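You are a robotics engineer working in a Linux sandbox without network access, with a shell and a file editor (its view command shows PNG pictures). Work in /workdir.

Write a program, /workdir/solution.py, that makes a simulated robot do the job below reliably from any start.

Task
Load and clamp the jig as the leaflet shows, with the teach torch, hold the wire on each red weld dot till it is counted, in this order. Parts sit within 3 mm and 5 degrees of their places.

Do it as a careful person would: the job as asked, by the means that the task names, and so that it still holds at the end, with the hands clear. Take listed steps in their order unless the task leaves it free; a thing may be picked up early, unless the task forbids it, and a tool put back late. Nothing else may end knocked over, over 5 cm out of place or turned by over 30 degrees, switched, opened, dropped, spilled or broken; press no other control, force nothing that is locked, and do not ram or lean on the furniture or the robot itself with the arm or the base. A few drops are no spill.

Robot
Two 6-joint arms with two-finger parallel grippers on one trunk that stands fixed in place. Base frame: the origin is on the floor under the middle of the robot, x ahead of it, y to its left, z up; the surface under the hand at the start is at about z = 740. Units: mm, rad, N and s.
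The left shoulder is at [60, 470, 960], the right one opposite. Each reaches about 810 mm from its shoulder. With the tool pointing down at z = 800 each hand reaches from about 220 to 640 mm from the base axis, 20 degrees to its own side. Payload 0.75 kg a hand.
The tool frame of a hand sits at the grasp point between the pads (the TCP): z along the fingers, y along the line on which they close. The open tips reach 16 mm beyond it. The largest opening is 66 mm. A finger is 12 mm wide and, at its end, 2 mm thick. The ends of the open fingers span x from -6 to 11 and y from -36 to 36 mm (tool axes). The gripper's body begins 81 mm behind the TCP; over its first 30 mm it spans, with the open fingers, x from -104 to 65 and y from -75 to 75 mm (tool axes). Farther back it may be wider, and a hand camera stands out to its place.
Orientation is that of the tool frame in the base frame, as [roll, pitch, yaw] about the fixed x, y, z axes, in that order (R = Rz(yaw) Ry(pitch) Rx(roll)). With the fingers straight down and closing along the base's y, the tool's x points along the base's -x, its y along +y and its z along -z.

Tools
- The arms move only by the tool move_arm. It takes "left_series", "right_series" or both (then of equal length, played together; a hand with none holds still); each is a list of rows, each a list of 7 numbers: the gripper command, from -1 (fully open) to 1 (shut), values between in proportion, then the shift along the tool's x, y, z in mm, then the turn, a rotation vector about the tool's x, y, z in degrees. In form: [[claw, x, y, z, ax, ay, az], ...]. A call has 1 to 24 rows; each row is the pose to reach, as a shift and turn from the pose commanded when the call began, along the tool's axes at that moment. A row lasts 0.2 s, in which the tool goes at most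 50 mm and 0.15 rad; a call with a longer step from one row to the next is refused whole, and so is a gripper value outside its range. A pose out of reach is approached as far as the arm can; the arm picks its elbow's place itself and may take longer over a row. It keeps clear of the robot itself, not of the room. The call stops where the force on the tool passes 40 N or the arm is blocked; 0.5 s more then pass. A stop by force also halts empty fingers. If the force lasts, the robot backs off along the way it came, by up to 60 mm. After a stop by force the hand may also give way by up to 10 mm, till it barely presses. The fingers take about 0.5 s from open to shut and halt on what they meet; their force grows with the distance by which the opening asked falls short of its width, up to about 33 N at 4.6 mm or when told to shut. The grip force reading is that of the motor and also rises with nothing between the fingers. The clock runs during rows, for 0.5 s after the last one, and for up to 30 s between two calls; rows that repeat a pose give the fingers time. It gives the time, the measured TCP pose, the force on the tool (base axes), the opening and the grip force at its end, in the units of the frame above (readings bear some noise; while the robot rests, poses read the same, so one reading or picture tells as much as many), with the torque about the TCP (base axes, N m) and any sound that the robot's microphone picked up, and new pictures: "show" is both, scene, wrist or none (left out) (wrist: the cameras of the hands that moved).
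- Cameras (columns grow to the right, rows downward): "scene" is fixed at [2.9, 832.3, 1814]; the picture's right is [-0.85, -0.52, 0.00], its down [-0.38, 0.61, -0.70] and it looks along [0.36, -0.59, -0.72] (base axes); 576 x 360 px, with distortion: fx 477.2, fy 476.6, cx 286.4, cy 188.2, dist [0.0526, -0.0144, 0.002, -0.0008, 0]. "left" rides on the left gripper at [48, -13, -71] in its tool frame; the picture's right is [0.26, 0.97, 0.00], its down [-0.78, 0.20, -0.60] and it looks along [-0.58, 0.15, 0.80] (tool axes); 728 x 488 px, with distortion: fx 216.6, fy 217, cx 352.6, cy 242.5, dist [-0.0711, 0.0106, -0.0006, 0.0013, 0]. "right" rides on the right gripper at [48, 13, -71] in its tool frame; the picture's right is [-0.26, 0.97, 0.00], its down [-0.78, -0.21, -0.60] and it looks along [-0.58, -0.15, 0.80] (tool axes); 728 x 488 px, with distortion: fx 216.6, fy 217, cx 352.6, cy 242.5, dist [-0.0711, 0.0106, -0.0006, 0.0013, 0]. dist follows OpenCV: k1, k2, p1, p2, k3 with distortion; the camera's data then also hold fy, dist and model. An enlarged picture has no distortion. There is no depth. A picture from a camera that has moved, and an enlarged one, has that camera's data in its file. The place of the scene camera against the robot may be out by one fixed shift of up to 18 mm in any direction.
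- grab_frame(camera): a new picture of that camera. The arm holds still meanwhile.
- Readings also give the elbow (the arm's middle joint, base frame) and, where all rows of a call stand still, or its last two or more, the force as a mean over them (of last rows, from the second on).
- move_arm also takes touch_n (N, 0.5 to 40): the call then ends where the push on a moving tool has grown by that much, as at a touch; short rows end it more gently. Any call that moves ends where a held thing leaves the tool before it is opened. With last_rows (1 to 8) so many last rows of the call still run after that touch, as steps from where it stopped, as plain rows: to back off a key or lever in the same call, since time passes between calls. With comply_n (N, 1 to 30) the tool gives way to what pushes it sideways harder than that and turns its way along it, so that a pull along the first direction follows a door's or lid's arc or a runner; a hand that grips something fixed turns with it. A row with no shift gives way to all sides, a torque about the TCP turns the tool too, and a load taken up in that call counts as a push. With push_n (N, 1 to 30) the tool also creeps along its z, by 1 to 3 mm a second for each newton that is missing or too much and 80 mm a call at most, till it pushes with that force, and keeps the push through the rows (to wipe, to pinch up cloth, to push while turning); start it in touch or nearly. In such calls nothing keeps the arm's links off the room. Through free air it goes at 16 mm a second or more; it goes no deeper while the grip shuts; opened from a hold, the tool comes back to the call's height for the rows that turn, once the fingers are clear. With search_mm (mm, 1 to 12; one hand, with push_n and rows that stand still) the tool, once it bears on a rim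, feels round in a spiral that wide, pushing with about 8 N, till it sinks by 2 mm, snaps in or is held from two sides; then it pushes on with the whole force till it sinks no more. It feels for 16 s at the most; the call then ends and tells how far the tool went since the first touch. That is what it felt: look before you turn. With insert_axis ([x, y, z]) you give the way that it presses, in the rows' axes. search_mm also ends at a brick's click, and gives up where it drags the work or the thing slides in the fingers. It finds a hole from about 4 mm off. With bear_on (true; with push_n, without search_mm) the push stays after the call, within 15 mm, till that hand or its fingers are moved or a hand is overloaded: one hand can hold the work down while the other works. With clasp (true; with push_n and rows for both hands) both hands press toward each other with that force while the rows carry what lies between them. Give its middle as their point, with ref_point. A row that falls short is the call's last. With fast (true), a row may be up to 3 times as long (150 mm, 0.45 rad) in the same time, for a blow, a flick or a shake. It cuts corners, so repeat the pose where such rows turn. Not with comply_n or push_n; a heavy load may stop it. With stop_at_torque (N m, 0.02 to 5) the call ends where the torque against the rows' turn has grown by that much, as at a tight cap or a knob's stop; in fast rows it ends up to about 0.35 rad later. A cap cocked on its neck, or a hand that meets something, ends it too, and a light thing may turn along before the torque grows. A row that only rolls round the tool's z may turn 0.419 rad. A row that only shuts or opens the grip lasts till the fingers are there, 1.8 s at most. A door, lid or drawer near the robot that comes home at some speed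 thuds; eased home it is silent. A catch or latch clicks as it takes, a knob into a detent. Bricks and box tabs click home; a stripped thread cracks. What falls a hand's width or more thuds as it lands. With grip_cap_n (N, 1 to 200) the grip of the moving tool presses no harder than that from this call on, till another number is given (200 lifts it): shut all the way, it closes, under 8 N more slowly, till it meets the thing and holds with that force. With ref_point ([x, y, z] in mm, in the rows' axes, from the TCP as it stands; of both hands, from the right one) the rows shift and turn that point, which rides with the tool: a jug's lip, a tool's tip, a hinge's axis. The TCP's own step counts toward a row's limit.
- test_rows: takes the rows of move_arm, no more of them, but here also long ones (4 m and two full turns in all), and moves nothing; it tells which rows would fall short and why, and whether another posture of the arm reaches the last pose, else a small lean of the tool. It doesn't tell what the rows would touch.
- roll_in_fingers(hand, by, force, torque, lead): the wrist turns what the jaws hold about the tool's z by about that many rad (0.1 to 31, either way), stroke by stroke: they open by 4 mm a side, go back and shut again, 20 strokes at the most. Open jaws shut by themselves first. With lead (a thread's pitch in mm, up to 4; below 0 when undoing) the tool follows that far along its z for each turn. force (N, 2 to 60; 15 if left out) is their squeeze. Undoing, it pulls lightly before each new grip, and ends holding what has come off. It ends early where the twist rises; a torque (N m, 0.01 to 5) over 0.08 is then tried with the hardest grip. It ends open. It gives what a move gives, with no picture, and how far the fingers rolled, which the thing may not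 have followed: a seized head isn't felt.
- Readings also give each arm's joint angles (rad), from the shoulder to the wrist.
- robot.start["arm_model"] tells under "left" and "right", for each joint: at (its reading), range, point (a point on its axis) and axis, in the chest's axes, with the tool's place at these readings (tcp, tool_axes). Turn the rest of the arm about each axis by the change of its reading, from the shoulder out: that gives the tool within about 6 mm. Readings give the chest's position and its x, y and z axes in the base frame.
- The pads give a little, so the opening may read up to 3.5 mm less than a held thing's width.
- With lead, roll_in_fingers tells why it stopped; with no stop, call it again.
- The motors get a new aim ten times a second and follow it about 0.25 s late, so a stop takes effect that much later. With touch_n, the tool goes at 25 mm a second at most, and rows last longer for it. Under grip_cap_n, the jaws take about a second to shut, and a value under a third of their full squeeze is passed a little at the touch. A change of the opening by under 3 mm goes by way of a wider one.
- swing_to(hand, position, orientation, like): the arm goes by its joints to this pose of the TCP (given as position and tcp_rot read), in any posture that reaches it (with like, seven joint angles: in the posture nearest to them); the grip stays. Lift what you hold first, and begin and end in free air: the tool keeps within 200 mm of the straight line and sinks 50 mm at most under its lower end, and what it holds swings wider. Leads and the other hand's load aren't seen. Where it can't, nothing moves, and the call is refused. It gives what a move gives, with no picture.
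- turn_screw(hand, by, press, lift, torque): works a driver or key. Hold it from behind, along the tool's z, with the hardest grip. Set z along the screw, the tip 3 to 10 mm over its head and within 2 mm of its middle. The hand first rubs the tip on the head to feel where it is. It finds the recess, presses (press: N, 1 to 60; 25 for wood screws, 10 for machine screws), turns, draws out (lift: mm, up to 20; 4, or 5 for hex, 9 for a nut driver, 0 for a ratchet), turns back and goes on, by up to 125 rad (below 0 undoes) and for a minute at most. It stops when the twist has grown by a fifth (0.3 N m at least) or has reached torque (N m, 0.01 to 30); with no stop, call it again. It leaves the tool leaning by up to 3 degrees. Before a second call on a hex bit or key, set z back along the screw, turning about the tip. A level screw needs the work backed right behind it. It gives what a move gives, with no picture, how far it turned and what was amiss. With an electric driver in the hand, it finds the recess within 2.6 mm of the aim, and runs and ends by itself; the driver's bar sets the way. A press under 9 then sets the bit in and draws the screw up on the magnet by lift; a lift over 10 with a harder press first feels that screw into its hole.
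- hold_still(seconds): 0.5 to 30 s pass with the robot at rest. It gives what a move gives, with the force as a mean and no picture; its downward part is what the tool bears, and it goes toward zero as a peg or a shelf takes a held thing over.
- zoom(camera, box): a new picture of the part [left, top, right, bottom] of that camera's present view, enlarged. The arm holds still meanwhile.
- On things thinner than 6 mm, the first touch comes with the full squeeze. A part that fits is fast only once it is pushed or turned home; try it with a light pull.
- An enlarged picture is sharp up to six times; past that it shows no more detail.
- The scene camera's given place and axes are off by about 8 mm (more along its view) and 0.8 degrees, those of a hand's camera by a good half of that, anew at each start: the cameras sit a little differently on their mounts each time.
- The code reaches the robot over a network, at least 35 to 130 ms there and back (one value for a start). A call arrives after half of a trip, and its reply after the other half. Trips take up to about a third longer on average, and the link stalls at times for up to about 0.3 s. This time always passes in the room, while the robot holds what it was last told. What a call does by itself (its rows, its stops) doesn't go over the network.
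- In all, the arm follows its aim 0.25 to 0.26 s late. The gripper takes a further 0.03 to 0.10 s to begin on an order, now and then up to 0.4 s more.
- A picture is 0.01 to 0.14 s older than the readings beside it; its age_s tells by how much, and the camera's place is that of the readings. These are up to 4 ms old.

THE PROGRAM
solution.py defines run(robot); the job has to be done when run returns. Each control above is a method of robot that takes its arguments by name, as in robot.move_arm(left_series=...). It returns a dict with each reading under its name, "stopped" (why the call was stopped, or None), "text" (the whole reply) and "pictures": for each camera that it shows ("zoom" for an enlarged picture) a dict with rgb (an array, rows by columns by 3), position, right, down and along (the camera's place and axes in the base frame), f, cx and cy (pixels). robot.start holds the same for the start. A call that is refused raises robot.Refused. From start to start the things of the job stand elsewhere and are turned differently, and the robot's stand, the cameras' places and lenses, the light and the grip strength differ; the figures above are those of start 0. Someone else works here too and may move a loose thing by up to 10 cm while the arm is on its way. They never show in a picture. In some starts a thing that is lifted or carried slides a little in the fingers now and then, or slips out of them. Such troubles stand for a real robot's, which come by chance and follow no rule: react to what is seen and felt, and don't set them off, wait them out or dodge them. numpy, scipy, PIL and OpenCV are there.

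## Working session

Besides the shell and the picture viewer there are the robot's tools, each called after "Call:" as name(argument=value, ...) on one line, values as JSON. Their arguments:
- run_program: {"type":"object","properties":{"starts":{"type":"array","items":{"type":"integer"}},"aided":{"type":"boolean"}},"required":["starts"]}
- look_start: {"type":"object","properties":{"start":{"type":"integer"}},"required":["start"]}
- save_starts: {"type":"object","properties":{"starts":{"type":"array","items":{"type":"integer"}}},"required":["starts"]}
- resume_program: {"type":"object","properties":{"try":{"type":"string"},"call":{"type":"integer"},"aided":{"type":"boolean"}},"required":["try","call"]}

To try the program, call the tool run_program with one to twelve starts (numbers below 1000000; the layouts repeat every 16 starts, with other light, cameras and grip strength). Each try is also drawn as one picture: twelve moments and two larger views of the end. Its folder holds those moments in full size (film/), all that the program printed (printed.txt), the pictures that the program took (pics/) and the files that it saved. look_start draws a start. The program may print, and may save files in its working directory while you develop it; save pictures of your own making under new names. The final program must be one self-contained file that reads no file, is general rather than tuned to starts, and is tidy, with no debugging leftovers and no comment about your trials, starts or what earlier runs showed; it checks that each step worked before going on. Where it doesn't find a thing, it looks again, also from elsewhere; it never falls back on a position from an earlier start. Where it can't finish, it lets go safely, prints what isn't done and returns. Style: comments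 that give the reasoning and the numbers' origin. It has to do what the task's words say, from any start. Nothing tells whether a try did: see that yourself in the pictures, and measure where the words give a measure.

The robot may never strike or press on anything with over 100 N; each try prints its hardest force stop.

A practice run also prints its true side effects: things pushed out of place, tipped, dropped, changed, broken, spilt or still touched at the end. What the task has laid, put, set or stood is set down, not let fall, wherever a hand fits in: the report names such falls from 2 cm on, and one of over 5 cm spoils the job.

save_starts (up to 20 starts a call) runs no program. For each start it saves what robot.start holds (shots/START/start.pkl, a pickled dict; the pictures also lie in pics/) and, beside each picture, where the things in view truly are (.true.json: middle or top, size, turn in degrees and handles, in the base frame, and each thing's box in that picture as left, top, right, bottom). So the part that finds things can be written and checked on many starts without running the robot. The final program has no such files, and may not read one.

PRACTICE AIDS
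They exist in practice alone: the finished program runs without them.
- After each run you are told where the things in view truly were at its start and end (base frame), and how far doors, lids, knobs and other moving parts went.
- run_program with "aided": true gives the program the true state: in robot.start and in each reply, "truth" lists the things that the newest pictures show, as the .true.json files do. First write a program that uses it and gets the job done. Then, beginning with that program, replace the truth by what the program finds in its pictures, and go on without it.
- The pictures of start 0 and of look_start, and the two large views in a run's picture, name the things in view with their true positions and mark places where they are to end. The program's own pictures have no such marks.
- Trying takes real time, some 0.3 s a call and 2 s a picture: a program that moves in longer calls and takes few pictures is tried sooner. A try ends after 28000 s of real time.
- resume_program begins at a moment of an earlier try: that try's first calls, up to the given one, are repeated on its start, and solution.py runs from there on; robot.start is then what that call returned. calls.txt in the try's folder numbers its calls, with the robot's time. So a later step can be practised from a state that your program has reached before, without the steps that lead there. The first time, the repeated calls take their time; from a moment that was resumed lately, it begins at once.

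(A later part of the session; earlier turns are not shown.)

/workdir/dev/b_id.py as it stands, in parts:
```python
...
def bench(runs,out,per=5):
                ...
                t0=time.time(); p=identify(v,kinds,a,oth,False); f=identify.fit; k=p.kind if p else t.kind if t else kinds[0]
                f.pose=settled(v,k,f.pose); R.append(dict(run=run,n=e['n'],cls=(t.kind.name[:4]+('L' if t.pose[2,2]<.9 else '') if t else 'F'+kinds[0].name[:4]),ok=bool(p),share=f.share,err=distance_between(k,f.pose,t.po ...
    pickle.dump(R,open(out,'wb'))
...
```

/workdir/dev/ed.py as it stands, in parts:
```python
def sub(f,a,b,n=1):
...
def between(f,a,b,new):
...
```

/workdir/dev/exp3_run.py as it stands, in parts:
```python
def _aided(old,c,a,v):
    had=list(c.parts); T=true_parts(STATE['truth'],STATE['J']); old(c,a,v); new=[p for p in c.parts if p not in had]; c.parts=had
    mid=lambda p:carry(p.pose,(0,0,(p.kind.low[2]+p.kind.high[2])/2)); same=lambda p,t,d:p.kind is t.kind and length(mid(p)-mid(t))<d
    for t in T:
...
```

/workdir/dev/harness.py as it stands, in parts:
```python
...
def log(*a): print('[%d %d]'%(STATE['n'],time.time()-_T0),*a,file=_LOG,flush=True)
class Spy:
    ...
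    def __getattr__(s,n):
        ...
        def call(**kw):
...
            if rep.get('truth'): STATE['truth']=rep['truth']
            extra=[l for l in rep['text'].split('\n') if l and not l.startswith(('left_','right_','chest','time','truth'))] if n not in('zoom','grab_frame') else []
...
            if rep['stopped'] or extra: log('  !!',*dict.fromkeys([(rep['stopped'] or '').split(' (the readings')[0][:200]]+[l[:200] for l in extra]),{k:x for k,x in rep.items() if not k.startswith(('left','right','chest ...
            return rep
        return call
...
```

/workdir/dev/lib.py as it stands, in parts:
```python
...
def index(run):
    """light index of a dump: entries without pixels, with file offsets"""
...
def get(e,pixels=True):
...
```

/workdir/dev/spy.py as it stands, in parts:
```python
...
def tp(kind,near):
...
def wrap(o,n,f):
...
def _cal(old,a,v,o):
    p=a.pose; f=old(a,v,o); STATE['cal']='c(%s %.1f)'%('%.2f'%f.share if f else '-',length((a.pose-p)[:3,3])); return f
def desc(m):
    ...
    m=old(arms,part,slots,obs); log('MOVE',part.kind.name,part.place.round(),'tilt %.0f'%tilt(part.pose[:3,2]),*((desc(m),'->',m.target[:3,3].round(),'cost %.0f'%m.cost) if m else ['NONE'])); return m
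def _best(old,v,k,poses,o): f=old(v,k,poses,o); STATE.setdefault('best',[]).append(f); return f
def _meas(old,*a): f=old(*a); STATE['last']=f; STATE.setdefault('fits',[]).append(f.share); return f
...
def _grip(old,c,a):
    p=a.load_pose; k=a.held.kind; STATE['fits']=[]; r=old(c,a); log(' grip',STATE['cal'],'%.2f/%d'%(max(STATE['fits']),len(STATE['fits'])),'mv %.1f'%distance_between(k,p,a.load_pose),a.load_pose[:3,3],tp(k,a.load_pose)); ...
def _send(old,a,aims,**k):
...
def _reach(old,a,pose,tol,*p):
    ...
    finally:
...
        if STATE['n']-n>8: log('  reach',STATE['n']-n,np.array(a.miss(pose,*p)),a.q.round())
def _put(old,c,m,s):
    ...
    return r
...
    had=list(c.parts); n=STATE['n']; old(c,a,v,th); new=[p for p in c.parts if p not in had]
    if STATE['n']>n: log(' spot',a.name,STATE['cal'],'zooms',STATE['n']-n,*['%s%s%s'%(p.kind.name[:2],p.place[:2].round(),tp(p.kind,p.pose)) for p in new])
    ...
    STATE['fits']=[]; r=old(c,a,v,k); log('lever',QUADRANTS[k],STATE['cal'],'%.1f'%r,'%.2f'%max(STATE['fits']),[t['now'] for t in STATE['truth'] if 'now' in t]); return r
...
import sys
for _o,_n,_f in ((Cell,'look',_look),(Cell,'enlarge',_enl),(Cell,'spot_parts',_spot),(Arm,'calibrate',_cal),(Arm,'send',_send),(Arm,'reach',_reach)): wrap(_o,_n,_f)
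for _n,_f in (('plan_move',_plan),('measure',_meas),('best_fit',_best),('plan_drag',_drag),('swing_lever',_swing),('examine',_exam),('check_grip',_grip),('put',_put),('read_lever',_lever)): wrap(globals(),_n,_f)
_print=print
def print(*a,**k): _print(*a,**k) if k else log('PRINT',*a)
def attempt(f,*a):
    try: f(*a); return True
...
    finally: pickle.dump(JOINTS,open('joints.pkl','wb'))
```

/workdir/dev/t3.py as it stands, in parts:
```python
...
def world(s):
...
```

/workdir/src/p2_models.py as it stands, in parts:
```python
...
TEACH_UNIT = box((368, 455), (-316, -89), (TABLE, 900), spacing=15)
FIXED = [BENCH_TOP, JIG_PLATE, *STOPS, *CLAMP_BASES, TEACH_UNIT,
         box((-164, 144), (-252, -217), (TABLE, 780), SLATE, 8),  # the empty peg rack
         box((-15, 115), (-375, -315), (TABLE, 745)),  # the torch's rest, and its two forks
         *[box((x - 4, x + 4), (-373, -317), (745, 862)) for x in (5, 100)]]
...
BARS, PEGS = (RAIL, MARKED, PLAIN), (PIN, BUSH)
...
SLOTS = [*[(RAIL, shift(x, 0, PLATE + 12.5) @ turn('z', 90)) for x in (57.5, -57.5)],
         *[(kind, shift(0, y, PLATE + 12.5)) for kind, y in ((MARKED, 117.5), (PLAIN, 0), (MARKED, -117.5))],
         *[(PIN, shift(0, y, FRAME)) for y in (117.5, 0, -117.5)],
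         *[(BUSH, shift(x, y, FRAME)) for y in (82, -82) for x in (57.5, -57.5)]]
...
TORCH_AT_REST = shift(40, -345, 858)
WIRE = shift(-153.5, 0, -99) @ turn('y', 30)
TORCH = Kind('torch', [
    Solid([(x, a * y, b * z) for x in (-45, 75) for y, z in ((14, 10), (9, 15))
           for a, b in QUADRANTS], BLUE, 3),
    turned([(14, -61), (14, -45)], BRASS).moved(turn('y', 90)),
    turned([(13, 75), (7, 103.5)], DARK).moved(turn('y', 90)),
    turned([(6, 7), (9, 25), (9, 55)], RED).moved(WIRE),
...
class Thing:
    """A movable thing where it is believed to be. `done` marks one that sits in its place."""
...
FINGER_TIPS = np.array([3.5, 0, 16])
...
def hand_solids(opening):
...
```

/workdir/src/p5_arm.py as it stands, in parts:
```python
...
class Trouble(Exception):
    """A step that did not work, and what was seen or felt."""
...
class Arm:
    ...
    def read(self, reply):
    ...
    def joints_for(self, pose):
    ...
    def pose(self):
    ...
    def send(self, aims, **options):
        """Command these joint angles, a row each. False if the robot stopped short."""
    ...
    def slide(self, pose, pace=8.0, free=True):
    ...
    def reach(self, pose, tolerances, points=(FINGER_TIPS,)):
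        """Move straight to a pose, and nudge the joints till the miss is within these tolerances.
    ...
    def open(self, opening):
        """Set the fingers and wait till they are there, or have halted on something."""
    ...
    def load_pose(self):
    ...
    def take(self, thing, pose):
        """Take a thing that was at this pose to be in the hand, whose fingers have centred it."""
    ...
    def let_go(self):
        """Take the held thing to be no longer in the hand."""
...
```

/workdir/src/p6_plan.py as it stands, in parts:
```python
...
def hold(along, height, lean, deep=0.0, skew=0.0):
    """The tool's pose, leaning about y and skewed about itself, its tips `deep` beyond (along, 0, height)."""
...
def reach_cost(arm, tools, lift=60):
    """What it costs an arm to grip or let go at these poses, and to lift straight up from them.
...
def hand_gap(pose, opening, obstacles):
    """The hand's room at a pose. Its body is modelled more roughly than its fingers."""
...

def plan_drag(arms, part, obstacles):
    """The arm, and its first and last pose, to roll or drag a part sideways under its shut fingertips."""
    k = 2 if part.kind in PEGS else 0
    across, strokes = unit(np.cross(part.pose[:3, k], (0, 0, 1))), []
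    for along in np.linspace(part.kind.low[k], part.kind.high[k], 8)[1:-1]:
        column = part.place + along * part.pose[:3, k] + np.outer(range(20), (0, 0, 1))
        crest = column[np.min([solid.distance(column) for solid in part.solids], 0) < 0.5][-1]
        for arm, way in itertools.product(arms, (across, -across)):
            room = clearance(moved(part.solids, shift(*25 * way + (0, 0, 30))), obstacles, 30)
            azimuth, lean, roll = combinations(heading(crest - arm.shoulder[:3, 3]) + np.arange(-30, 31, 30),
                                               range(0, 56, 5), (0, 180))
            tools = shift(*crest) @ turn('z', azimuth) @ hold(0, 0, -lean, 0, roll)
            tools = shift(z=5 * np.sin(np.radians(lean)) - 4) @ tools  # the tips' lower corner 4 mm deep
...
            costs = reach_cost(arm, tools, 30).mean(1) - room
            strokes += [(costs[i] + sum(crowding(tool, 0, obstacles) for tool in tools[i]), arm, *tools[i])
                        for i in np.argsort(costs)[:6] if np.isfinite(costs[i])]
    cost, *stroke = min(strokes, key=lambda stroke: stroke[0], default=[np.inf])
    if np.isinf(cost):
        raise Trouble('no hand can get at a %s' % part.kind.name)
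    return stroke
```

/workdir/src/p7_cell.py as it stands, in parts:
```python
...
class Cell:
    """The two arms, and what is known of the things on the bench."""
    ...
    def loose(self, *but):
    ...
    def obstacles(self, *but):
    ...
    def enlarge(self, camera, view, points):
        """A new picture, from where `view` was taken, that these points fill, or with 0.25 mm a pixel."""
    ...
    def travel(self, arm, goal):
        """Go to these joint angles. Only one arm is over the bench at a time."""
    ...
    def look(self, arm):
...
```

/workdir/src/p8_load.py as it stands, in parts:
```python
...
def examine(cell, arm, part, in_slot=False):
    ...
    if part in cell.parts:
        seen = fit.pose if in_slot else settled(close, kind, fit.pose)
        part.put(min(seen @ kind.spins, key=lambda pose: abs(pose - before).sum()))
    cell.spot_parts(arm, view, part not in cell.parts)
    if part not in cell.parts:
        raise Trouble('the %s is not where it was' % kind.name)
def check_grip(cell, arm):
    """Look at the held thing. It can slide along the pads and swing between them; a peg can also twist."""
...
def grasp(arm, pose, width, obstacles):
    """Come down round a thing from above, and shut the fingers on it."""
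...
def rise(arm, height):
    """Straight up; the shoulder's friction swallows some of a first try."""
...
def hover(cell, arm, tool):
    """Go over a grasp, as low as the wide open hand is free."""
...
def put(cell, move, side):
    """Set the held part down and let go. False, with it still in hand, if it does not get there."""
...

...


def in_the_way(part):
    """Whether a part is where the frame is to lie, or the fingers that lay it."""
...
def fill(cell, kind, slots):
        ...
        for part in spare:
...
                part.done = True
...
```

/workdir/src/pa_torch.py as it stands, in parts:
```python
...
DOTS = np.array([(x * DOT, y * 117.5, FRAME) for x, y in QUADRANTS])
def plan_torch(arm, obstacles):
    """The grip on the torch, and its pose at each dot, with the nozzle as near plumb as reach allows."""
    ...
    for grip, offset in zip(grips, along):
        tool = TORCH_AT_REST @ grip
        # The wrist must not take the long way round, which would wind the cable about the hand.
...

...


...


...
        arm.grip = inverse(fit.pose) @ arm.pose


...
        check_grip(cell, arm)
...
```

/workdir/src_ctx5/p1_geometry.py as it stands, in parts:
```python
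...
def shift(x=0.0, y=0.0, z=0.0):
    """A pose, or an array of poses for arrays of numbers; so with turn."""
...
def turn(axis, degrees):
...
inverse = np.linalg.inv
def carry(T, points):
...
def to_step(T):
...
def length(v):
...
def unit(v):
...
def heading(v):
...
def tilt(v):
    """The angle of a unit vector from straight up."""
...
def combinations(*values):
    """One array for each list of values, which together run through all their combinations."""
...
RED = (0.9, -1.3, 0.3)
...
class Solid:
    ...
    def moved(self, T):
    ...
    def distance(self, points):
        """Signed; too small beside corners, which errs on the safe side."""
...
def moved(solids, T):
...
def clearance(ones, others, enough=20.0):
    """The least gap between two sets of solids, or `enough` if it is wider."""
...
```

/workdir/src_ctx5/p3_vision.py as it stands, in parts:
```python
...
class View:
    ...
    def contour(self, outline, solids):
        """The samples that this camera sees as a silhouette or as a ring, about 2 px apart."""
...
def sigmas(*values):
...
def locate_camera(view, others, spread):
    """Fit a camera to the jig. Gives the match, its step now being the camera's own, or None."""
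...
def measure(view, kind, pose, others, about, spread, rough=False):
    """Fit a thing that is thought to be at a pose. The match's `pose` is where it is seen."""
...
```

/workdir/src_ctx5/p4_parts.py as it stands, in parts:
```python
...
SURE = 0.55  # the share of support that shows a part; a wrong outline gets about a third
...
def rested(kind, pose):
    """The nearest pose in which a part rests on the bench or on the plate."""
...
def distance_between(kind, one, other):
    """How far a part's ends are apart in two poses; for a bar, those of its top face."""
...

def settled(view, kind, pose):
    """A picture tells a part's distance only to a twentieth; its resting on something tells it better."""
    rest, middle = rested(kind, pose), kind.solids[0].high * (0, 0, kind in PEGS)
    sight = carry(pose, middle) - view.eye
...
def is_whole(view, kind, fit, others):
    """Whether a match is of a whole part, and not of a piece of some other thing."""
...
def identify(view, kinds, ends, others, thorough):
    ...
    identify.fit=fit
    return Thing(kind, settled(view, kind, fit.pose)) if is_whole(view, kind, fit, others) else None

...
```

```bash
cd /workdir/dev && export OMP_NUM_THREADS=1 OPENBLAS_NUM_THREADS=1 && python3 - <<'E'
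from ed import *
sub('p8_load.py',"if distance_between(kind, part.pose, slots[0]) < 2.8:  # the task allows 3 mm","if sits(part, slots[0]):")
sub('p8_load.py','def in_the_way','''def sits(part, slot):
    """The task allows 3 mm. An end that has not dropped home is 5 mm up or more, on a stop's slope."""
    return length(part.place - slot[:3, 3]) < 2.8 and distance_between(part.kind, part.pose, slot) < 4


def in_the_way''')
sub('pa_torch.py',"tool = TORCH_AT_REST @ grip","tool = TORCH_AT_REST @ grip")
open('/workdir/src/pa_torch.py','a').write('''

def see_torch_at_rest(cell, arm):
    fit = measure(cell.look(arm), TORCH, TORCH_AT_REST, cell.obstacles(cell.torch), TORCH_AT_REST,
                  sigmas(4, 3, 3, 3, 1, 1))
    if fit.share < SURE or length(fit.step[1:3]) > 8 or length(fit.step[3:]) > 15:
        raise Trouble('the torch is not seen in its rest')
    cell.torch.put(fit.pose)


def take_torch(cell, arm, grip):
    torch = cell.torch
    hover(cell, arm, TORCH_AT_REST @ grip)
    see_torch_at_rest(cell, arm)
    grasp(arm, torch.pose @ grip, 28, cell.obstacles(torch))
    arm.take(torch, torch.pose)
    rise(arm, 35)


def watch_nozzle(cell, arm):
    """The handle hides the wire from the hand's own camera; the scene camera shows it beside the jig."""
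    wire, pads = (arm.load_pose @ WIRE)[:3, 3], arm.pose @ shift(*FINGER_TIPS)
    view = cell.enlarge('scene', cell.scene, wire + combinations((-90, 90), (-90, 90), (-25, 70)).T)
    view.hand = moved(hand_solids(arm.gap), arm.pose)
    locate_camera(view, cell.loose() + moved(TORCH.solids, arm.load_pose), sigmas(0.3, 0.3, 0.3, 0.03, 0.03, 0.03))
    fit = measure(view, TORCH, arm.load_pose, cell.obstacles(), pads, sigmas(1, 1, 1, 0.8, 1, 0.6))
    if fit.share > SURE and (fit.contour[:, 4] == RED).all(1).sum() > 20:
        arm.grip = inverse(fit.pose) @ arm.pose


def teach_dot(cell, arm, pose):
    """Hold the wire on a dot till the teach unit sounds."""
    cell.travel(arm, arm.joints_for(shift(z=25) @ pose @ arm.grip))
    for depth in (1, 3, 1, 4):
        check_grip(cell, arm)
        wire = [carry(inverse(arm.grip), WIRE[:3, 3])]
        arm.reach(shift(z=12) @ pose @ arm.grip, (3, 4), wire)
        watch_nozzle(cell, arm)
        arm.reach(shift(z=6) @ pose @ arm.grip, (0.8, 2), wire)
        arm.slide(shift(z=-depth) @ pose @ arm.grip, 2.5, free=False)
        arm.send([arm.aim] * 8)
        rise(arm, 25)
        if counted(cell):
            return
    raise Trouble('a weld dot is not counted')


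def return_torch(cell, arm, rest):
    cell.travel(arm, arm.joints_for(shift(z=35) @ rest @ arm.grip))
    check_grip(cell, arm)
    arm.reach(shift(z=22) @ rest @ arm.grip, (1.5, 4))
    arm.slide(shift(z=-3) @ rest @ arm.grip, 4, free=False)
    arm.let_go()
    arm.open(46)
    rise(arm, 45)
    see_torch_at_rest(cell, arm)
''')
sub('/workdir/dev/harness.py',"            rep=f(**kw); STATE['n']+=1\n","""            if time.time()-_T0>STATE.get('limit',4500): raise KeyboardInterrupt('TIME')
            rep=f(**kw); STATE['n']+=1; STATE['t']=rep['time']
""")
between('/workdir/dev/harness.py',"            extra=[l for l in extra if 'pics/'","            return rep","""            extra=[l.split(' (the readings')[0] for l in extra if 'pics/' not in l and 'joints allow' not in l and not l.startswith('stops so far')]
            if rep['stopped'] or extra: log('  !!',*dict.fromkeys([(rep['stopped'] or '').split(' (the readings')[0][:200]]+[l[:200] for l in extra]),{k:x for k,x in rep.items() if not k.startswith(('left','right','chest','text','truth','pict','time','stop'))} or '')
""")
E
python3 - <<'E'
import re
p='/workdir/dev/spy.py'; t=open(p).read()
a=t.index('def _exam'); b=t.index('def _grip')
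t=t[:a]+'''def _exam(old,c,a,part,**k):
    p=part.pose; STATE['best']=[]
    try: return old(c,a,part,**k)
    finally: log(' seat' if k else ' exam',STATE['cal'],*['%.2f'%f.share for f in STATE['best'][:1]],'mv %.1f'%distance_between(part.kind,p,part.pose),tp(part.kind,part.pose))
'''+t[b:]
t=t.replace("STATE['fit']=old(v,k,poses,o); return STATE['fit']","f=old(v,k,poses,o); STATE.setdefault('best',[]).append(f); return f").replace("('measure',_meas),","('measure',_meas),('best_fit',_best),('plan_drag',_drag),('swing_lever',_swing),")
t=t.replace("f=old(*a); STATE.setdefault('fits',[]).append(f); return f","f=old(*a); STATE['last']=f; STATE.setdefault('fits',[]).append(f.share); return f").replace("max(f.share for f in STATE['fits'])","max(STATE['fits'])").replace("'moved %.1f'","'mv %.1f'")
t=t.replace("def _spot(old,c,a,v):","def _spot(old,c,a,v,th):").replace("old(c,a,v); new","old(c,a,v,th); new").replace("'cal(%s %.1f)'","'c(%s %.1f)'")
t=t.replace("        if STATE['n']-n>8: log","        STATE.setdefault('nudges',[]).append(STATE['n']-n-1)\n        if STATE['n']-n>8: log")
t=t.replace("import sys\n","""def _drag(old,*a): r=old(*a); log('DRAG',r[0].name,carry(r[1],FINGER_TIPS),carry(r[2],FINGER_TIPS)); return r
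def _swing(old,c,l,a,tools,w): log(' swing',a.name,w,a.joints_for(tools[[0,-1]]).round().tolist()); return old(c,l,a,tools,w)
import sys
""")
t=t.replace("    except Exception: log(traceback.format_exc()[-900:]); _print(traceback.format_exc()[-200:])","    except (Exception,KeyboardInterrupt): log(traceback.format_exc()[-700:]); _print(traceback.format_exc()[-120:])")
open(p,'w').write(t)
E
cat > exp4_run.py <<'E'
def tt(): return [((np.array(t['centre'])-STATE['J']*(1,1,0)),t['yaw'],t['tilt']) for t in STATE['truth'] if t['name'].endswith('torch')] if 'J' in STATE else ''
def counted(c):
    c.enlarge('scene',c.scene,TEACH_UNIT.points); return True
def _watch(old,c,a):
    w=(a.load_pose@WIRE)[:3,3]; old(c,a); f=STATE['last']; log(' nozzle',w,'scene-own',(f.pose@WIRE)[:3,3]-w,'%.2f'%f.share,(f.contour[:,4]==RED).all(1).sum(),tt())
wrap(globals(),'watch_nozzle',_watch)
def _rise(old,a,h):
    if a.held and a.held.kind is TORCH and h==25: g=a.grip; log(' down',a.reply['right_contact_force']); watch_nozzle(STATE['cell'],a); a.grip=g
    old(a,h)
wrap(globals(),'rise',_rise)
def torch_test(c):
    a=c.arms[1]; grip,poses=plan_torch(a,c.obstacles(c.torch)); log('TORCH',to_step(grip),[(heading(p[:3,0]).round(),tilt((p@WIRE)[:3,2]).round()) for p in poses]); counted(c)
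    take_torch(c,a,grip); rest=c.torch.pose; log(' seen',STATE['cal'],STATE['last'].share,STATE['last'].step,'gap',a.gap); check_grip(c,a)
    for i in (1,3,2,0): log('DOT',DOTS[i]); teach_dot(c,a,poses[i])
    return_torch(c,a,rest); log(' seen',STATE['last'].share,STATE['last'].step,tt())
def run(robot):
    robot=Spy(robot); J=[t['centre'] for t in STATE['truth'] if t['name']=='small weld jig']
    if J: STATE['J']=np.array(J[0])
    mode=STATE.get('mode') or 'LCT'
    c=Cell(robot); ok=attempt(c.find_jig)
    if ok and 'L' in mode: ok=attempt(load_jig,c); ok or attempt(recover,c)
    if ok and 'C' in mode: attempt(shut_clamps,c)
    if ok and 'T' in mode: attempt(torch_test,c)
    attempt(c.park,*c.arms); log('END',STATE['t'],np.bincount(STATE.get('nudges',[0])),time.process_time())
E
./build exp4_run; (timeout 550 python3 mock.py 10 LCT | tail -3) & timeout 550 python3 mock.py 2 LCT 3 9 | tail -3; wait; ./lg /tmp/mock10 | grep -v "grip\|exam\|seat" | cut -c1-200 | tail -42; ./lg /tmp/mock2 | grep -v "grip\|exam\|seat\|MOVE" | cut -c1-200 | head -24
```

```text
sol.Trouble: no picture shows the next rail

end [0, 115, 254, 425, 457, 316, 234, 194, 203, 210, 110, 117] 632
sol.Trouble: a bush is not loaded: no hand can get at a bush

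end [0, 0, 0, 0, 0, 0, 0, 0, 0, 0, 0, 115] 1216
846 PRINT Trying again: no hand can get at a bush.
849 spot left c(0.65 0.0) zooms 1 bu[151 -76]
849 MOVE bush [151 -76 750] tilt 80 NONE
849 PRINT Trying again: no hand can get at a bush.
852 spot left c(0.65 0.0) zooms 1 bu[151 -76]
852 MOVE bush [151 -76 750] tilt 80 NONE
852 PRINT Trying again: no hand can get at a bush.
855 spot left c(0.65 0.0) zooms 1 bu[151 -76]
855 MOVE bush [151 -76 750] tilt 80 NONE
855 PRINT Trying again: no hand can get at a bush.
858 spot left c(0.65 0.0) zooms 1 bu[151 -76]
858 MOVE bush [151 -76 750] tilt 80 NONE
858 PRINT Trying again: no hand can get at a bush.
861 spot left c(0.65 0.0) zooms 1 bu[151 -76]
861 MOVE bush [151 -76 750] tilt 80 NONE
861 PRINT Trying again: no hand can get at a bush.
864 spot left c(0.65 0.0) zooms 1 bu[151 -76]
864 MOVE bush [151 -76 750] tilt 80 NONE
864 PRINT Trying again: no hand can get at a bush.
867 spot left c(0.65 0.0) zooms 1 bu[151 -76]
867 MOVE bush [151 -76 750] tilt 80 NONE
867 PRINT Trying again: no hand can get at a bush.
870 spot left c(0.65 0.0) zooms 1 bu[151 -76]
870 MOVE bush [151 -76 750] tilt 80 NONE
870 PRINT Trying again: no hand can get at a bush.
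873 spot left c(0.65 0.0) zooms 1 bu[151 -76]
873 MOVE bush [151 -76 750] tilt 80 NONE
873 PRINT Trying again: no hand can get at a bush.
876 spot left c(0.65 0.0) zooms 1 bu[151 -76]
876 Traceback (most recent call last):
 File "/workdir/solution.py", line 1985, in attempt
 try: f(*a); return True
 ~^^^^
 File "/workdir/solution.py", line 1713, in load_jig
 fill(cell, kind, [slot] + [pose for other, pose in SLOTS[k + 1:] if other is kind is RAIL])
 ~~~~^^^^^^^^^^^^^^^^^^^^^^^^^^^^^^^^^^^^^^^^^^^^^^^^^^^^^^^^^^^^^^^^^^^^^^^^^^^^^^^^^^^^^^^
 File "/workdir/solution.py", line 1703, in fill
 raise Trouble('a %s is not loaded: %s' % (kind.name, trouble))
sol.Trouble: a bush is not loaded: no hand can get at a bush

878 END 1215.7000000000037 [108 5] 536.900242247

17 spot left c(0.74 4.6) zooms 8 ra[-5 264] ra[-11 213] pl[88 402] ma[-140 408] pi[193 -133] bu[-173 -93] bu[166 -89] bu[63 -37]
24 spot right c(0.75 3.4) zooms 2 pi[-152 -394] bu[20 -289]
27 spot right c(0.63 1.2) zooms 1 pi[94 -430]
57 spot left c(0.75 0.4) zooms 1 ma[199 265]
88 !! the held thing left the tool 
88 PRINT Trying again: the rail slipped out of the fingers.
94 spot left c(0.72 0.1) zooms 1
100 spot right c(0.71 0.1) zooms 1
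105 spot left c(0.66 0.6) zooms 1
117 spot left c(0.65 0.1) zooms 1
149 spot right c(0.61 0.5) zooms 1
153 spot left c(0.58 0.3) zooms 1
162 spot right c(0.70 0.1) zooms 1
221 spot right c(0.65 0.3) zooms 1
250 Traceback (most recent call last):
 File "/workdir/solution.py", line 1985, in attempt
 try: f(*a); return True
 ~^^^^
 File "/workdir/solution.py", line 1713, in load_jig
 fill(cell, kind, [slot] + [pose for other, pose in SLOTS[k + 1:] if other is kind is RAIL])
 ~~~~^^^^^^^^^^^^^^^^^^^^^^^^^^^^^^^^^^^^^^^^^^^^^^^^^^^^^^^^^^^^^^^^^^^^^^^^^^^^^^^^^^^^^^^
 File "/workdir/solution.py", line 1685, in fill
 raise Trouble('no picture shows the next %s' % kind.name)
sol.Trouble: no picture shows the next rail
```

```bash
cd /workdir/dev && export OMP_NUM_THREADS=1 OPENBLAS_NUM_THREADS=1 && cat > tmp.py <<'E'
from t3 import *
arms,parts,oth=world(10); obs=FIXED+sum([t.solids for t in [Thing(k,T) for k,T in SLOTS[:11]]+oth],[]); p=[p for p in parts if p.pose[2,2]<.5][0]; arm=arms[1]
for x in (133,138,143,147):
  for z in (752,754,756):
    c=np.array([x,-74,z]); az,lean,roll=combinations(heading(c-arm.shoulder[:3,3])+np.arange(-30,31,15),range(30,56,3),(0,180,30,210,-30,150))
    T=shift(*c)@turn('z',az)@hold(0,0,-lean,0,roll); T=np.stack([T,shift(0,-34,0)@T],1); C=reach_cost(arm,T,30); k=np.flatnonzero(np.isfinite(C.sum(1)))
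    print(x,z,np.isfinite(C).sum(0),len(k),*sorted([(round(min(hand_gap(t,0,obs) for t in T[i]),1).item(),round(C[i].mean()),round(az[i]),int(lean[i]),int(roll[i])) for i in k])[::-1][:2])
E
python3 tmp.py; ./lg /tmp/mock10 | grep -v "grip\|exam\|seat" | cut -c1-150 | head -34
```

```text
133 752 [ 65 183] 60 (-1.0, 7, 60, 45, 30) (-2.6, 7, 45, 42, -30)
133 754 [ 67 186] 62 (1.0, 6, 60, 45, 30) (-2.0, 6, 45, 42, -30)
133 756 [ 69 192] 64 (2.1, 6, 60, 45, 30) (-0.8, 6, 45, 42, -30)
138 752 [ 50 162] 45 (-3.2, 8, 45, 45, -30) (-5.8, 7, 45, 45, 0)
138 754 [ 55 170] 50 (1.3, 7, 45, 42, -30) (-2.5, 8, 45, 45, -30)
138 756 [ 57 173] 52 (1.9, 7, 45, 42, -30) (-1.5, 8, 45, 45, -30)
143 752 [ 36 132] 31 (-2.0, 9, 45, 45, -30) (-6.7, 7, 45, 45, 0)
143 754 [ 40 145] 35 (-0.4, 8, 45, 45, -30) (-5.5, 7, 45, 45, 0)
143 756 [ 44 152] 39 (0.6, 8, 45, 45, -30) (-4.6, 7, 45, 45, 0)
147 752 [ 13 117] 8 (-16.6, 9, 44, 45, 210) (-17.7, 9, 44, 45, 150)
147 754 [ 23 121] 18 (-10.6, 9, 59, 54, 30) (-13.3, 10, 29, 54, -30)
147 756 [ 28 128] 24 (-6.4, 8, 44, 48, 0) (-9.0, 10, 44, 48, 30)
16 spot left c(0.75 1.9) zooms 7 ma[152 438] pi[195 -169] bu[53 -104] bu[65 81]
26 spot right c(0.69 1.7) zooms 5
29 spot right c(0.57 0.8) zooms 1 pi[111 -288]
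37 spot left c(0.69 0.4) zooms 4 ra[70 309] pl[-51 425] ma[-139 329]
43 spot right c(0.70 0.3) zooms 2 pi[167 -106] bu[56 -56] bu[151 -76]
53 spot left c(0.72 1.5) zooms 1
65 MOVE bush [56 -56 780] tilt 0 l-20 -> [159 96 764] cost 7
82 MOVE bush [65 81 780] tilt 0 l-0 -> [159 204 764] cost 7
99 MOVE bush [53 -104 780] tilt 0 l-20 -> [-165 -105 764] cost 8
116 MOVE rail [70 309 752] tilt 0 l-0@0 -> [58 0 768] cost 2
145 spot right c(0.65 0.4) zooms 1 ra[-17 218]
145 MOVE rail [-17 218 752] tilt 0 l-0@0 -> [-58 0 768] cost 1
169 MOVE marked tube [-139 329 752] tilt 0 l+28@0 -> [0 118 768] cost 5
191 PUT FAILED
191 MOVE marked tube [5 117 787] tilt 1 l+28@-0 -> [0 118 768] cost 1
207 MOVE plain tube [-51 425 752] tilt 180 l-0@0 -> [0 0 768] cost 1
227 PUT FAILED
227 MOVE plain tube [4 -1 788] tilt 1 l+0@0 -> [0 0 768] cost 0
243 MOVE marked tube [152 438 752] tilt 0 l+20@0 -> [0 -118 768] cost 2
267 PUT FAILED
267 MOVE marked tube [4 -119 789] tilt 1 l+20@-0 -> [0 -118 768] cost 1
283 MOVE pin [167 -106 777] tilt 0 l+35 -> [0 118 784] cost 14
305 MOVE pin [195 -169 777] tilt 0 r-42 -> [0 0 784] cost 4
329 MOVE pin [111 -288 777] tilt 0 r+20 -> [0 -118 784] cost 2
353 MOVE bush [159 96 764] tilt 0 l+10 -> [58 82 784] cost 1
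380 MOVE bush [58 82 777] tilt 1 l-0 -> [58 82 784] cost 4
403 MOVE bush [58 82 778] tilt 1 l-0 -> [58 82 784] cost 4
426 MOVE bush [59 82 777] tilt 1 l-0 -> [58 82 784] cost 5
449 MOVE bush [59 82 778] tilt 1 l-0 -> [58 82 784] cost 4
472 MOVE bush [58 82 778] tilt 1 l-0 -> [58 82 784] cost 4
495 MOVE bush [59 82 778] tilt 1 l-0 -> [58 82 784] cost 4
518 MOVE bush [59 82 778] tilt 1 l-0 -> [58 82 784] cost 5
541 MOVE bush [59 82 777] tilt 1 l-0 -> [58 82 784] cost 5
564 MOVE bush [58 82 778] tilt 1 l-0 -> [58 82 784] cost 4
```

```bash
cd /workdir/dev && export OMP_NUM_THREADS=1 OPENBLAS_NUM_THREADS=1 && python3 - <<'E'
from ed import *
between('p6_plan.py','def plan_drag',None,'''def plan_drag(arms, part, obstacles):
    """The arm, and its first and last pose, to roll or drag a part sideways under its shut fingertips."""
    k = 2 if part.kind in PEGS else 0
    across = unit(np.cross(part.pose[:3, k], (0, 0, 1)))
    axis = part.place + np.outer(np.linspace(part.kind.low[k], part.kind.high[k], 8)[1:-1], part.pose[:3, k])
    crests = [column[np.min([solid.distance(column) for solid in part.solids], 0) < 0.5][-1]
              for column in axis[:, None] + np.outer(range(20), (0, 0, 1))]
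    aside, lean, roll = combinations((-15, 0, 15), np.r_[0:31:10, 36:52:3], (-30, 0, 30, 150, 180, 210))
    for way in sorted((across, -across), key=lambda way: -clearance(
            moved(part.solids, shift(*25 * way + (0, 0, 30))), obstacles, 30)):
        strokes = []
        for arm, crest in itertools.product(arms, crests):
            tools = shift(*crest) @ turn('z', heading(crest - arm.shoulder[:3, 3]) + aside) @ hold(0, 0, -lean, 0, roll)
            tools = shift(z=5 * np.sin(np.radians(lean)) - 4) @ tools  # the tips' lower corner 4 mm deep
            tools = np.stack([shift(*-4 * way) @ tools, shift(*30 * way) @ tools], 1)
            costs = reach_cost(arm, tools, 30).mean(1)
            for i in np.argsort(costs)[:min(40, np.isfinite(costs).sum())]:
                gap = min(hand_gap(tool, 0, obstacles) for tool in tools[i])
                strokes += [(costs[i] - 2 * min(gap, 5), arm, *tools[i])] * int(gap > -1.5)
        if strokes:
            return min(strokes, key=lambda stroke: stroke[0])[1:]
    raise Trouble('no hand can get at a %s' % part.kind.name)
''')
sub('p4_parts.py','def settled(view, kind, pose):','def settled(view, kind, pose, rest):')
sub('p4_parts.py','rest, middle = rested(kind, pose), kind.solids[0]','middle = kind.solids[0]')
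sub('p4_parts.py','''    return Thing(kind, settled(view, kind, fit.pose)) if is_whole(view, kind, fit, others) else None''','''    pose = settled(view, kind, fit.pose, rested(kind, fit.pose))
    return Thing(kind, pose) if is_whole(view, kind, fit, others) else None''')
sub('p8_load.py','''        seen = fit.pose if in_slot else settled(close, kind, fit.pose)
''','''        seen = fit.pose
        if kind in PEGS or not in_slot:
            seen = settled(close, kind, seen, before if in_slot else rested(kind, seen))
''')
sub('/workdir/dev/b_id.py','settled(v,k,f.pose)','settled(v,k,f.pose,rested(k,f.pose))')
E
cat > tmp.py <<'E'
from t3 import *
arms,parts,oth=world(10); obs=FIXED+sum([t.solids for t in [Thing(k,T) for k,T in SLOTS[:11]]+oth],[]); p=[p for p in parts if p.pose[2,2]<.5][0]
t=time.time(); a,A,B=plan_drag(arms,p,obs); print(a.name,carry(A,FINGER_TIPS),carry(B,FINGER_TIPS),a.joints_for(A),hand_gap(A,0,obs),time.time()-t)
E
python3 tmp.py; ./build exp4_run;  (timeout 550 python3 mock.py 0 CT | tail -3) & timeout 550 python3 mock.py 13 LCT | tail -3; wait; ./lg /tmp/mock0 | cut -c1-170 | head -50; ./lg /tmp/mock13 | grep -v "grip\|exam\|seat\|nozzle\|down" | cut -c1-150 | tail -32
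```

```text
right [132.21 -72.44 752.3 ] [ 133.39 -106.42  752.3 ] [ 41.28  65.29  49.19  31.88  25.54 -12.83] -0.85045268166607 0.7212591171264648
end [0, 0, 0, 0, 0, 0, 0, 0, 0, 0, 0, 0] 321
end [0, 0, 0, 0, 0, 0, 0, 0, 0, 0, 0, 0] 896
10 lever (1, 1) c(0.52 2.6) 100.3 0.91 []
10 swing left 13 [[-49.0, 58.0, 49.0, 41.0, 42.0, -82.0], [-49.0, 54.0, 57.0, 25.0, 39.0, -53.0]]
24 lever (1, 1) c(0.52 1.2) 25.4 0.95 []
24 swing left 16.5 [[-47.0, 58.0, 54.0, 46.0, 30.0, 110.0], [-50.0, 55.0, 58.0, 55.0, 33.0, 106.0]]
39 lever (1, 1) c(0.53 1.3) 0.4 0.95 []
45 lever (1, -1) c(0.51 4.2) 100.0 0.92 []
45 swing right 16.5 [[42.0, 64.0, 43.0, -31.0, 50.0, -123.0], [47.0, 49.0, 68.0, -55.0, 41.0, -97.0]]
61 lever (1, -1) c(0.59 3.6) 7.8 0.94 []
61 swing right 16.5 [[40.0, 48.0, 61.0, -18.0, 41.0, -144.0], [41.0, 48.0, 62.0, -20.0, 44.0, -143.0]]
74 lever (1, -1) c(- 0.0) 0.5 0.94 []
79 lever (-1, 1) c(0.52 1.6) 97.2 0.94 []
79 swing left 16.5 [[-65.0, 44.0, 76.0, 19.0, 54.0, 104.0], [-59.0, 46.0, 60.0, 7.0, 70.0, 119.0]]
94 lever (-1, 1) c(- 0.0) 4.2 0.95 []
94 swing left 16.5 [[-61.0, 43.0, 66.0, 14.0, 64.0, 114.0], [-60.0, 44.0, 64.0, 12.0, 66.0, 115.0]]
107 lever (-1, 1) c(0.52 0.3) -0.0 0.95 []
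112 lever (-1, -1) c(0.56 1.1) 99.8 0.95 []
112 swing right 16.5 [[62.0, 33.0, 98.0, -26.0, 42.0, -100.0], [46.0, 45.0, 62.0, 12.0, 85.0, -137.0]]
127 lever (-1, -1) c(0.53 0.5) 3.0 0.95 []
127 TORCH [9 0 9.7 0 -159 0] [(-104.0, 16.0), (-26.0, 0.0), (-110.0, 24.0), (-80.0, 8.0)]
138 seen c(0.50 0.7) 0.8867500491255189 [.2 .1 -.3 .2 -.1 0] gap 28.0
140 grip c(0.53 0.1) 0.90/1 mv 0.4 [41 -344.8 897.5] 
140 DOT [-40.5 -117.5 781]
143 grip c(0.52 0.3) 0.89/1 mv 0.3 [34.5 -154 968.7] 
145 nozzle [-40.5 -117.3 793.3] scene-own [.1 .1 .5] 0.90 46 
148 down [0, 0, 0]
149 nozzle [-40.6 -117.3 780] scene-own [.1 -.1 0] 0.69 46 
151 DOT [40.5 -117.5 781]
154 grip c(- 0.0) 0.87/1 mv 0.6 [58.6 -220.7 955] 
157 nozzle [40.5 -117.5 793] scene-own [.1 0 .5] 0.74 46 
160 down [0, 0, 0]
161 nozzle [40.4 -117.5 780] scene-own [0 .2 .2] 0.66 47 
163 DOT [40.5 117.5 781]
166 grip c(0.61 0.1) 0.92/1 mv 0.6 [-7.8 -16 920.2] 
168 nozzle [40.5 117.5 793] scene-own [.2 -.1 .4] 0.91 46 
171 down [0, 0, 0]
172 nozzle [40.3 117.7 780] scene-own [.1 -.3 -.2] 0.86 47 
174 DOT [-40.5 117.5 781]
177 grip c(0.61 0.2) 0.88/1 mv 0.6 [-70.5 -3.6 939.3] 
180 nozzle [-40.4 117.5 793] scene-own [.2 .1 .4] 0.87 47 
183 down [0, 0, 0]
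184 nozzle [-40.4 117.4 780] scene-own [.1 -.1 0] 0.81 47 
190 grip c(0.52 0.2) 0.90/1 mv 0.5 [39.9 -345 892.7] 
195 seen 0.8953819983167413 [.1 .3 -3.3 .7 -.2 0] 
196 END 320.99999999999994 [23 2] 26.434772932

239 MOVE pin [162 -150 777] tilt 0 r-42 -> [-180 0 750] cost 15
258 MOVE pin [-180 0 750] tilt 82 l+42 -> [0 118 784] cost 4
283 MOVE pin [-20 -404 777] tilt 0 r+35 -> [0 0 784] cost 2
309 MOVE pin [168 -391 777] tilt 0 r-28 -> [0 -118 784] cost 2
332 MOVE bush [-165 -90 764] tilt 0 l+10 -> [58 82 784] cost 1
355 MOVE bush [-138 -145 764] tilt 0 l+20 -> [-58 82 784] cost 2
379 MOVE bush [169 -195 750] tilt 80 r-100 -> [-165 -165 750] cost 23
399 MOVE bush [-54 -293 764] tilt 0 r+28 -> [58 -82 784] cost 3
423 MOVE bush [-165 -165 750] tilt 80 r-48 -> [-58 -82 784] cost 5
451 lever (1, -1) c(0.67 0.1) 100.3 0.92 []
451 swing left 13 [[-48.0, 55.0, 54.0, 43.0, 39.0, -84.0], [-47.0, 54.0, 56.0, 18.0, 43.0, -46.0]]
466 lever (1, -1) c(0.66 0.1) 27.9 0.95 []
466 swing left 16.5 [[-45.0, 56.0, 53.0, 30.0, 34.0, 126.0], [-48.0, 53.0, 60.0, 45.0, 34.0, 116.0]]
482 lever (1, -1) c(0.66 0.0) -0.1 0.95 []
485 lever (1, 1) c(0.69 0.0) 99.8 0.85 []
485 swing left 16.5 [[-40.0, 59.0, 53.0, 32.0, 44.0, 121.0], [-44.0, 46.0, 71.0, 46.0, 40.0, 105.0]]
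499 lever (1, 1) c(0.65 0.1) 0.1 0.95 []
502 lever (-1, -1) c(0.68 0.1) 99.1 0.94 []
502 swing left 16.5 [[-65.0, 42.0, 81.0, 22.0, 51.0, 101.0], [-56.0, 45.0, 61.0, 2.0, 72.0, 123.0]]
516 lever (-1, -1) c(0.71 0.1) 2.0 0.94 []
519 lever (-1, 1) c(0.74 0.1) 100.1 0.95 []
519 swing left 16.5 [[-63.0, 31.0, 106.0, 38.0, 38.0, 88.0], [-43.0, 45.0, 64.0, -15.0, 88.0, 140.0]]
534 lever (-1, 1) c(0.73 0.0) 0.1 0.94 []
534 TORCH [2.5 0 12.2 -177 0 32.8] [(-116.0, 24.0), (-68.0, 8.0), (-140.0, 32.0), (-98.0, 12.0)]
545 seen c(0.57 0.1) 0.8560427675644556 [-.2 0 .1 0 -.2 -.1] gap 28.0
547 DOT [-40.5 -117.5 781]
558 DOT [40.5 -117.5 781]
570 DOT [40.5 117.5 781]
582 DOT [-40.5 117.5 781]
603 seen 0.8530207737257668 [.5 .2 -2.6 -.2 -.2 0] 
605 END 895.7000000000018 [66 6] 180.203002522
```

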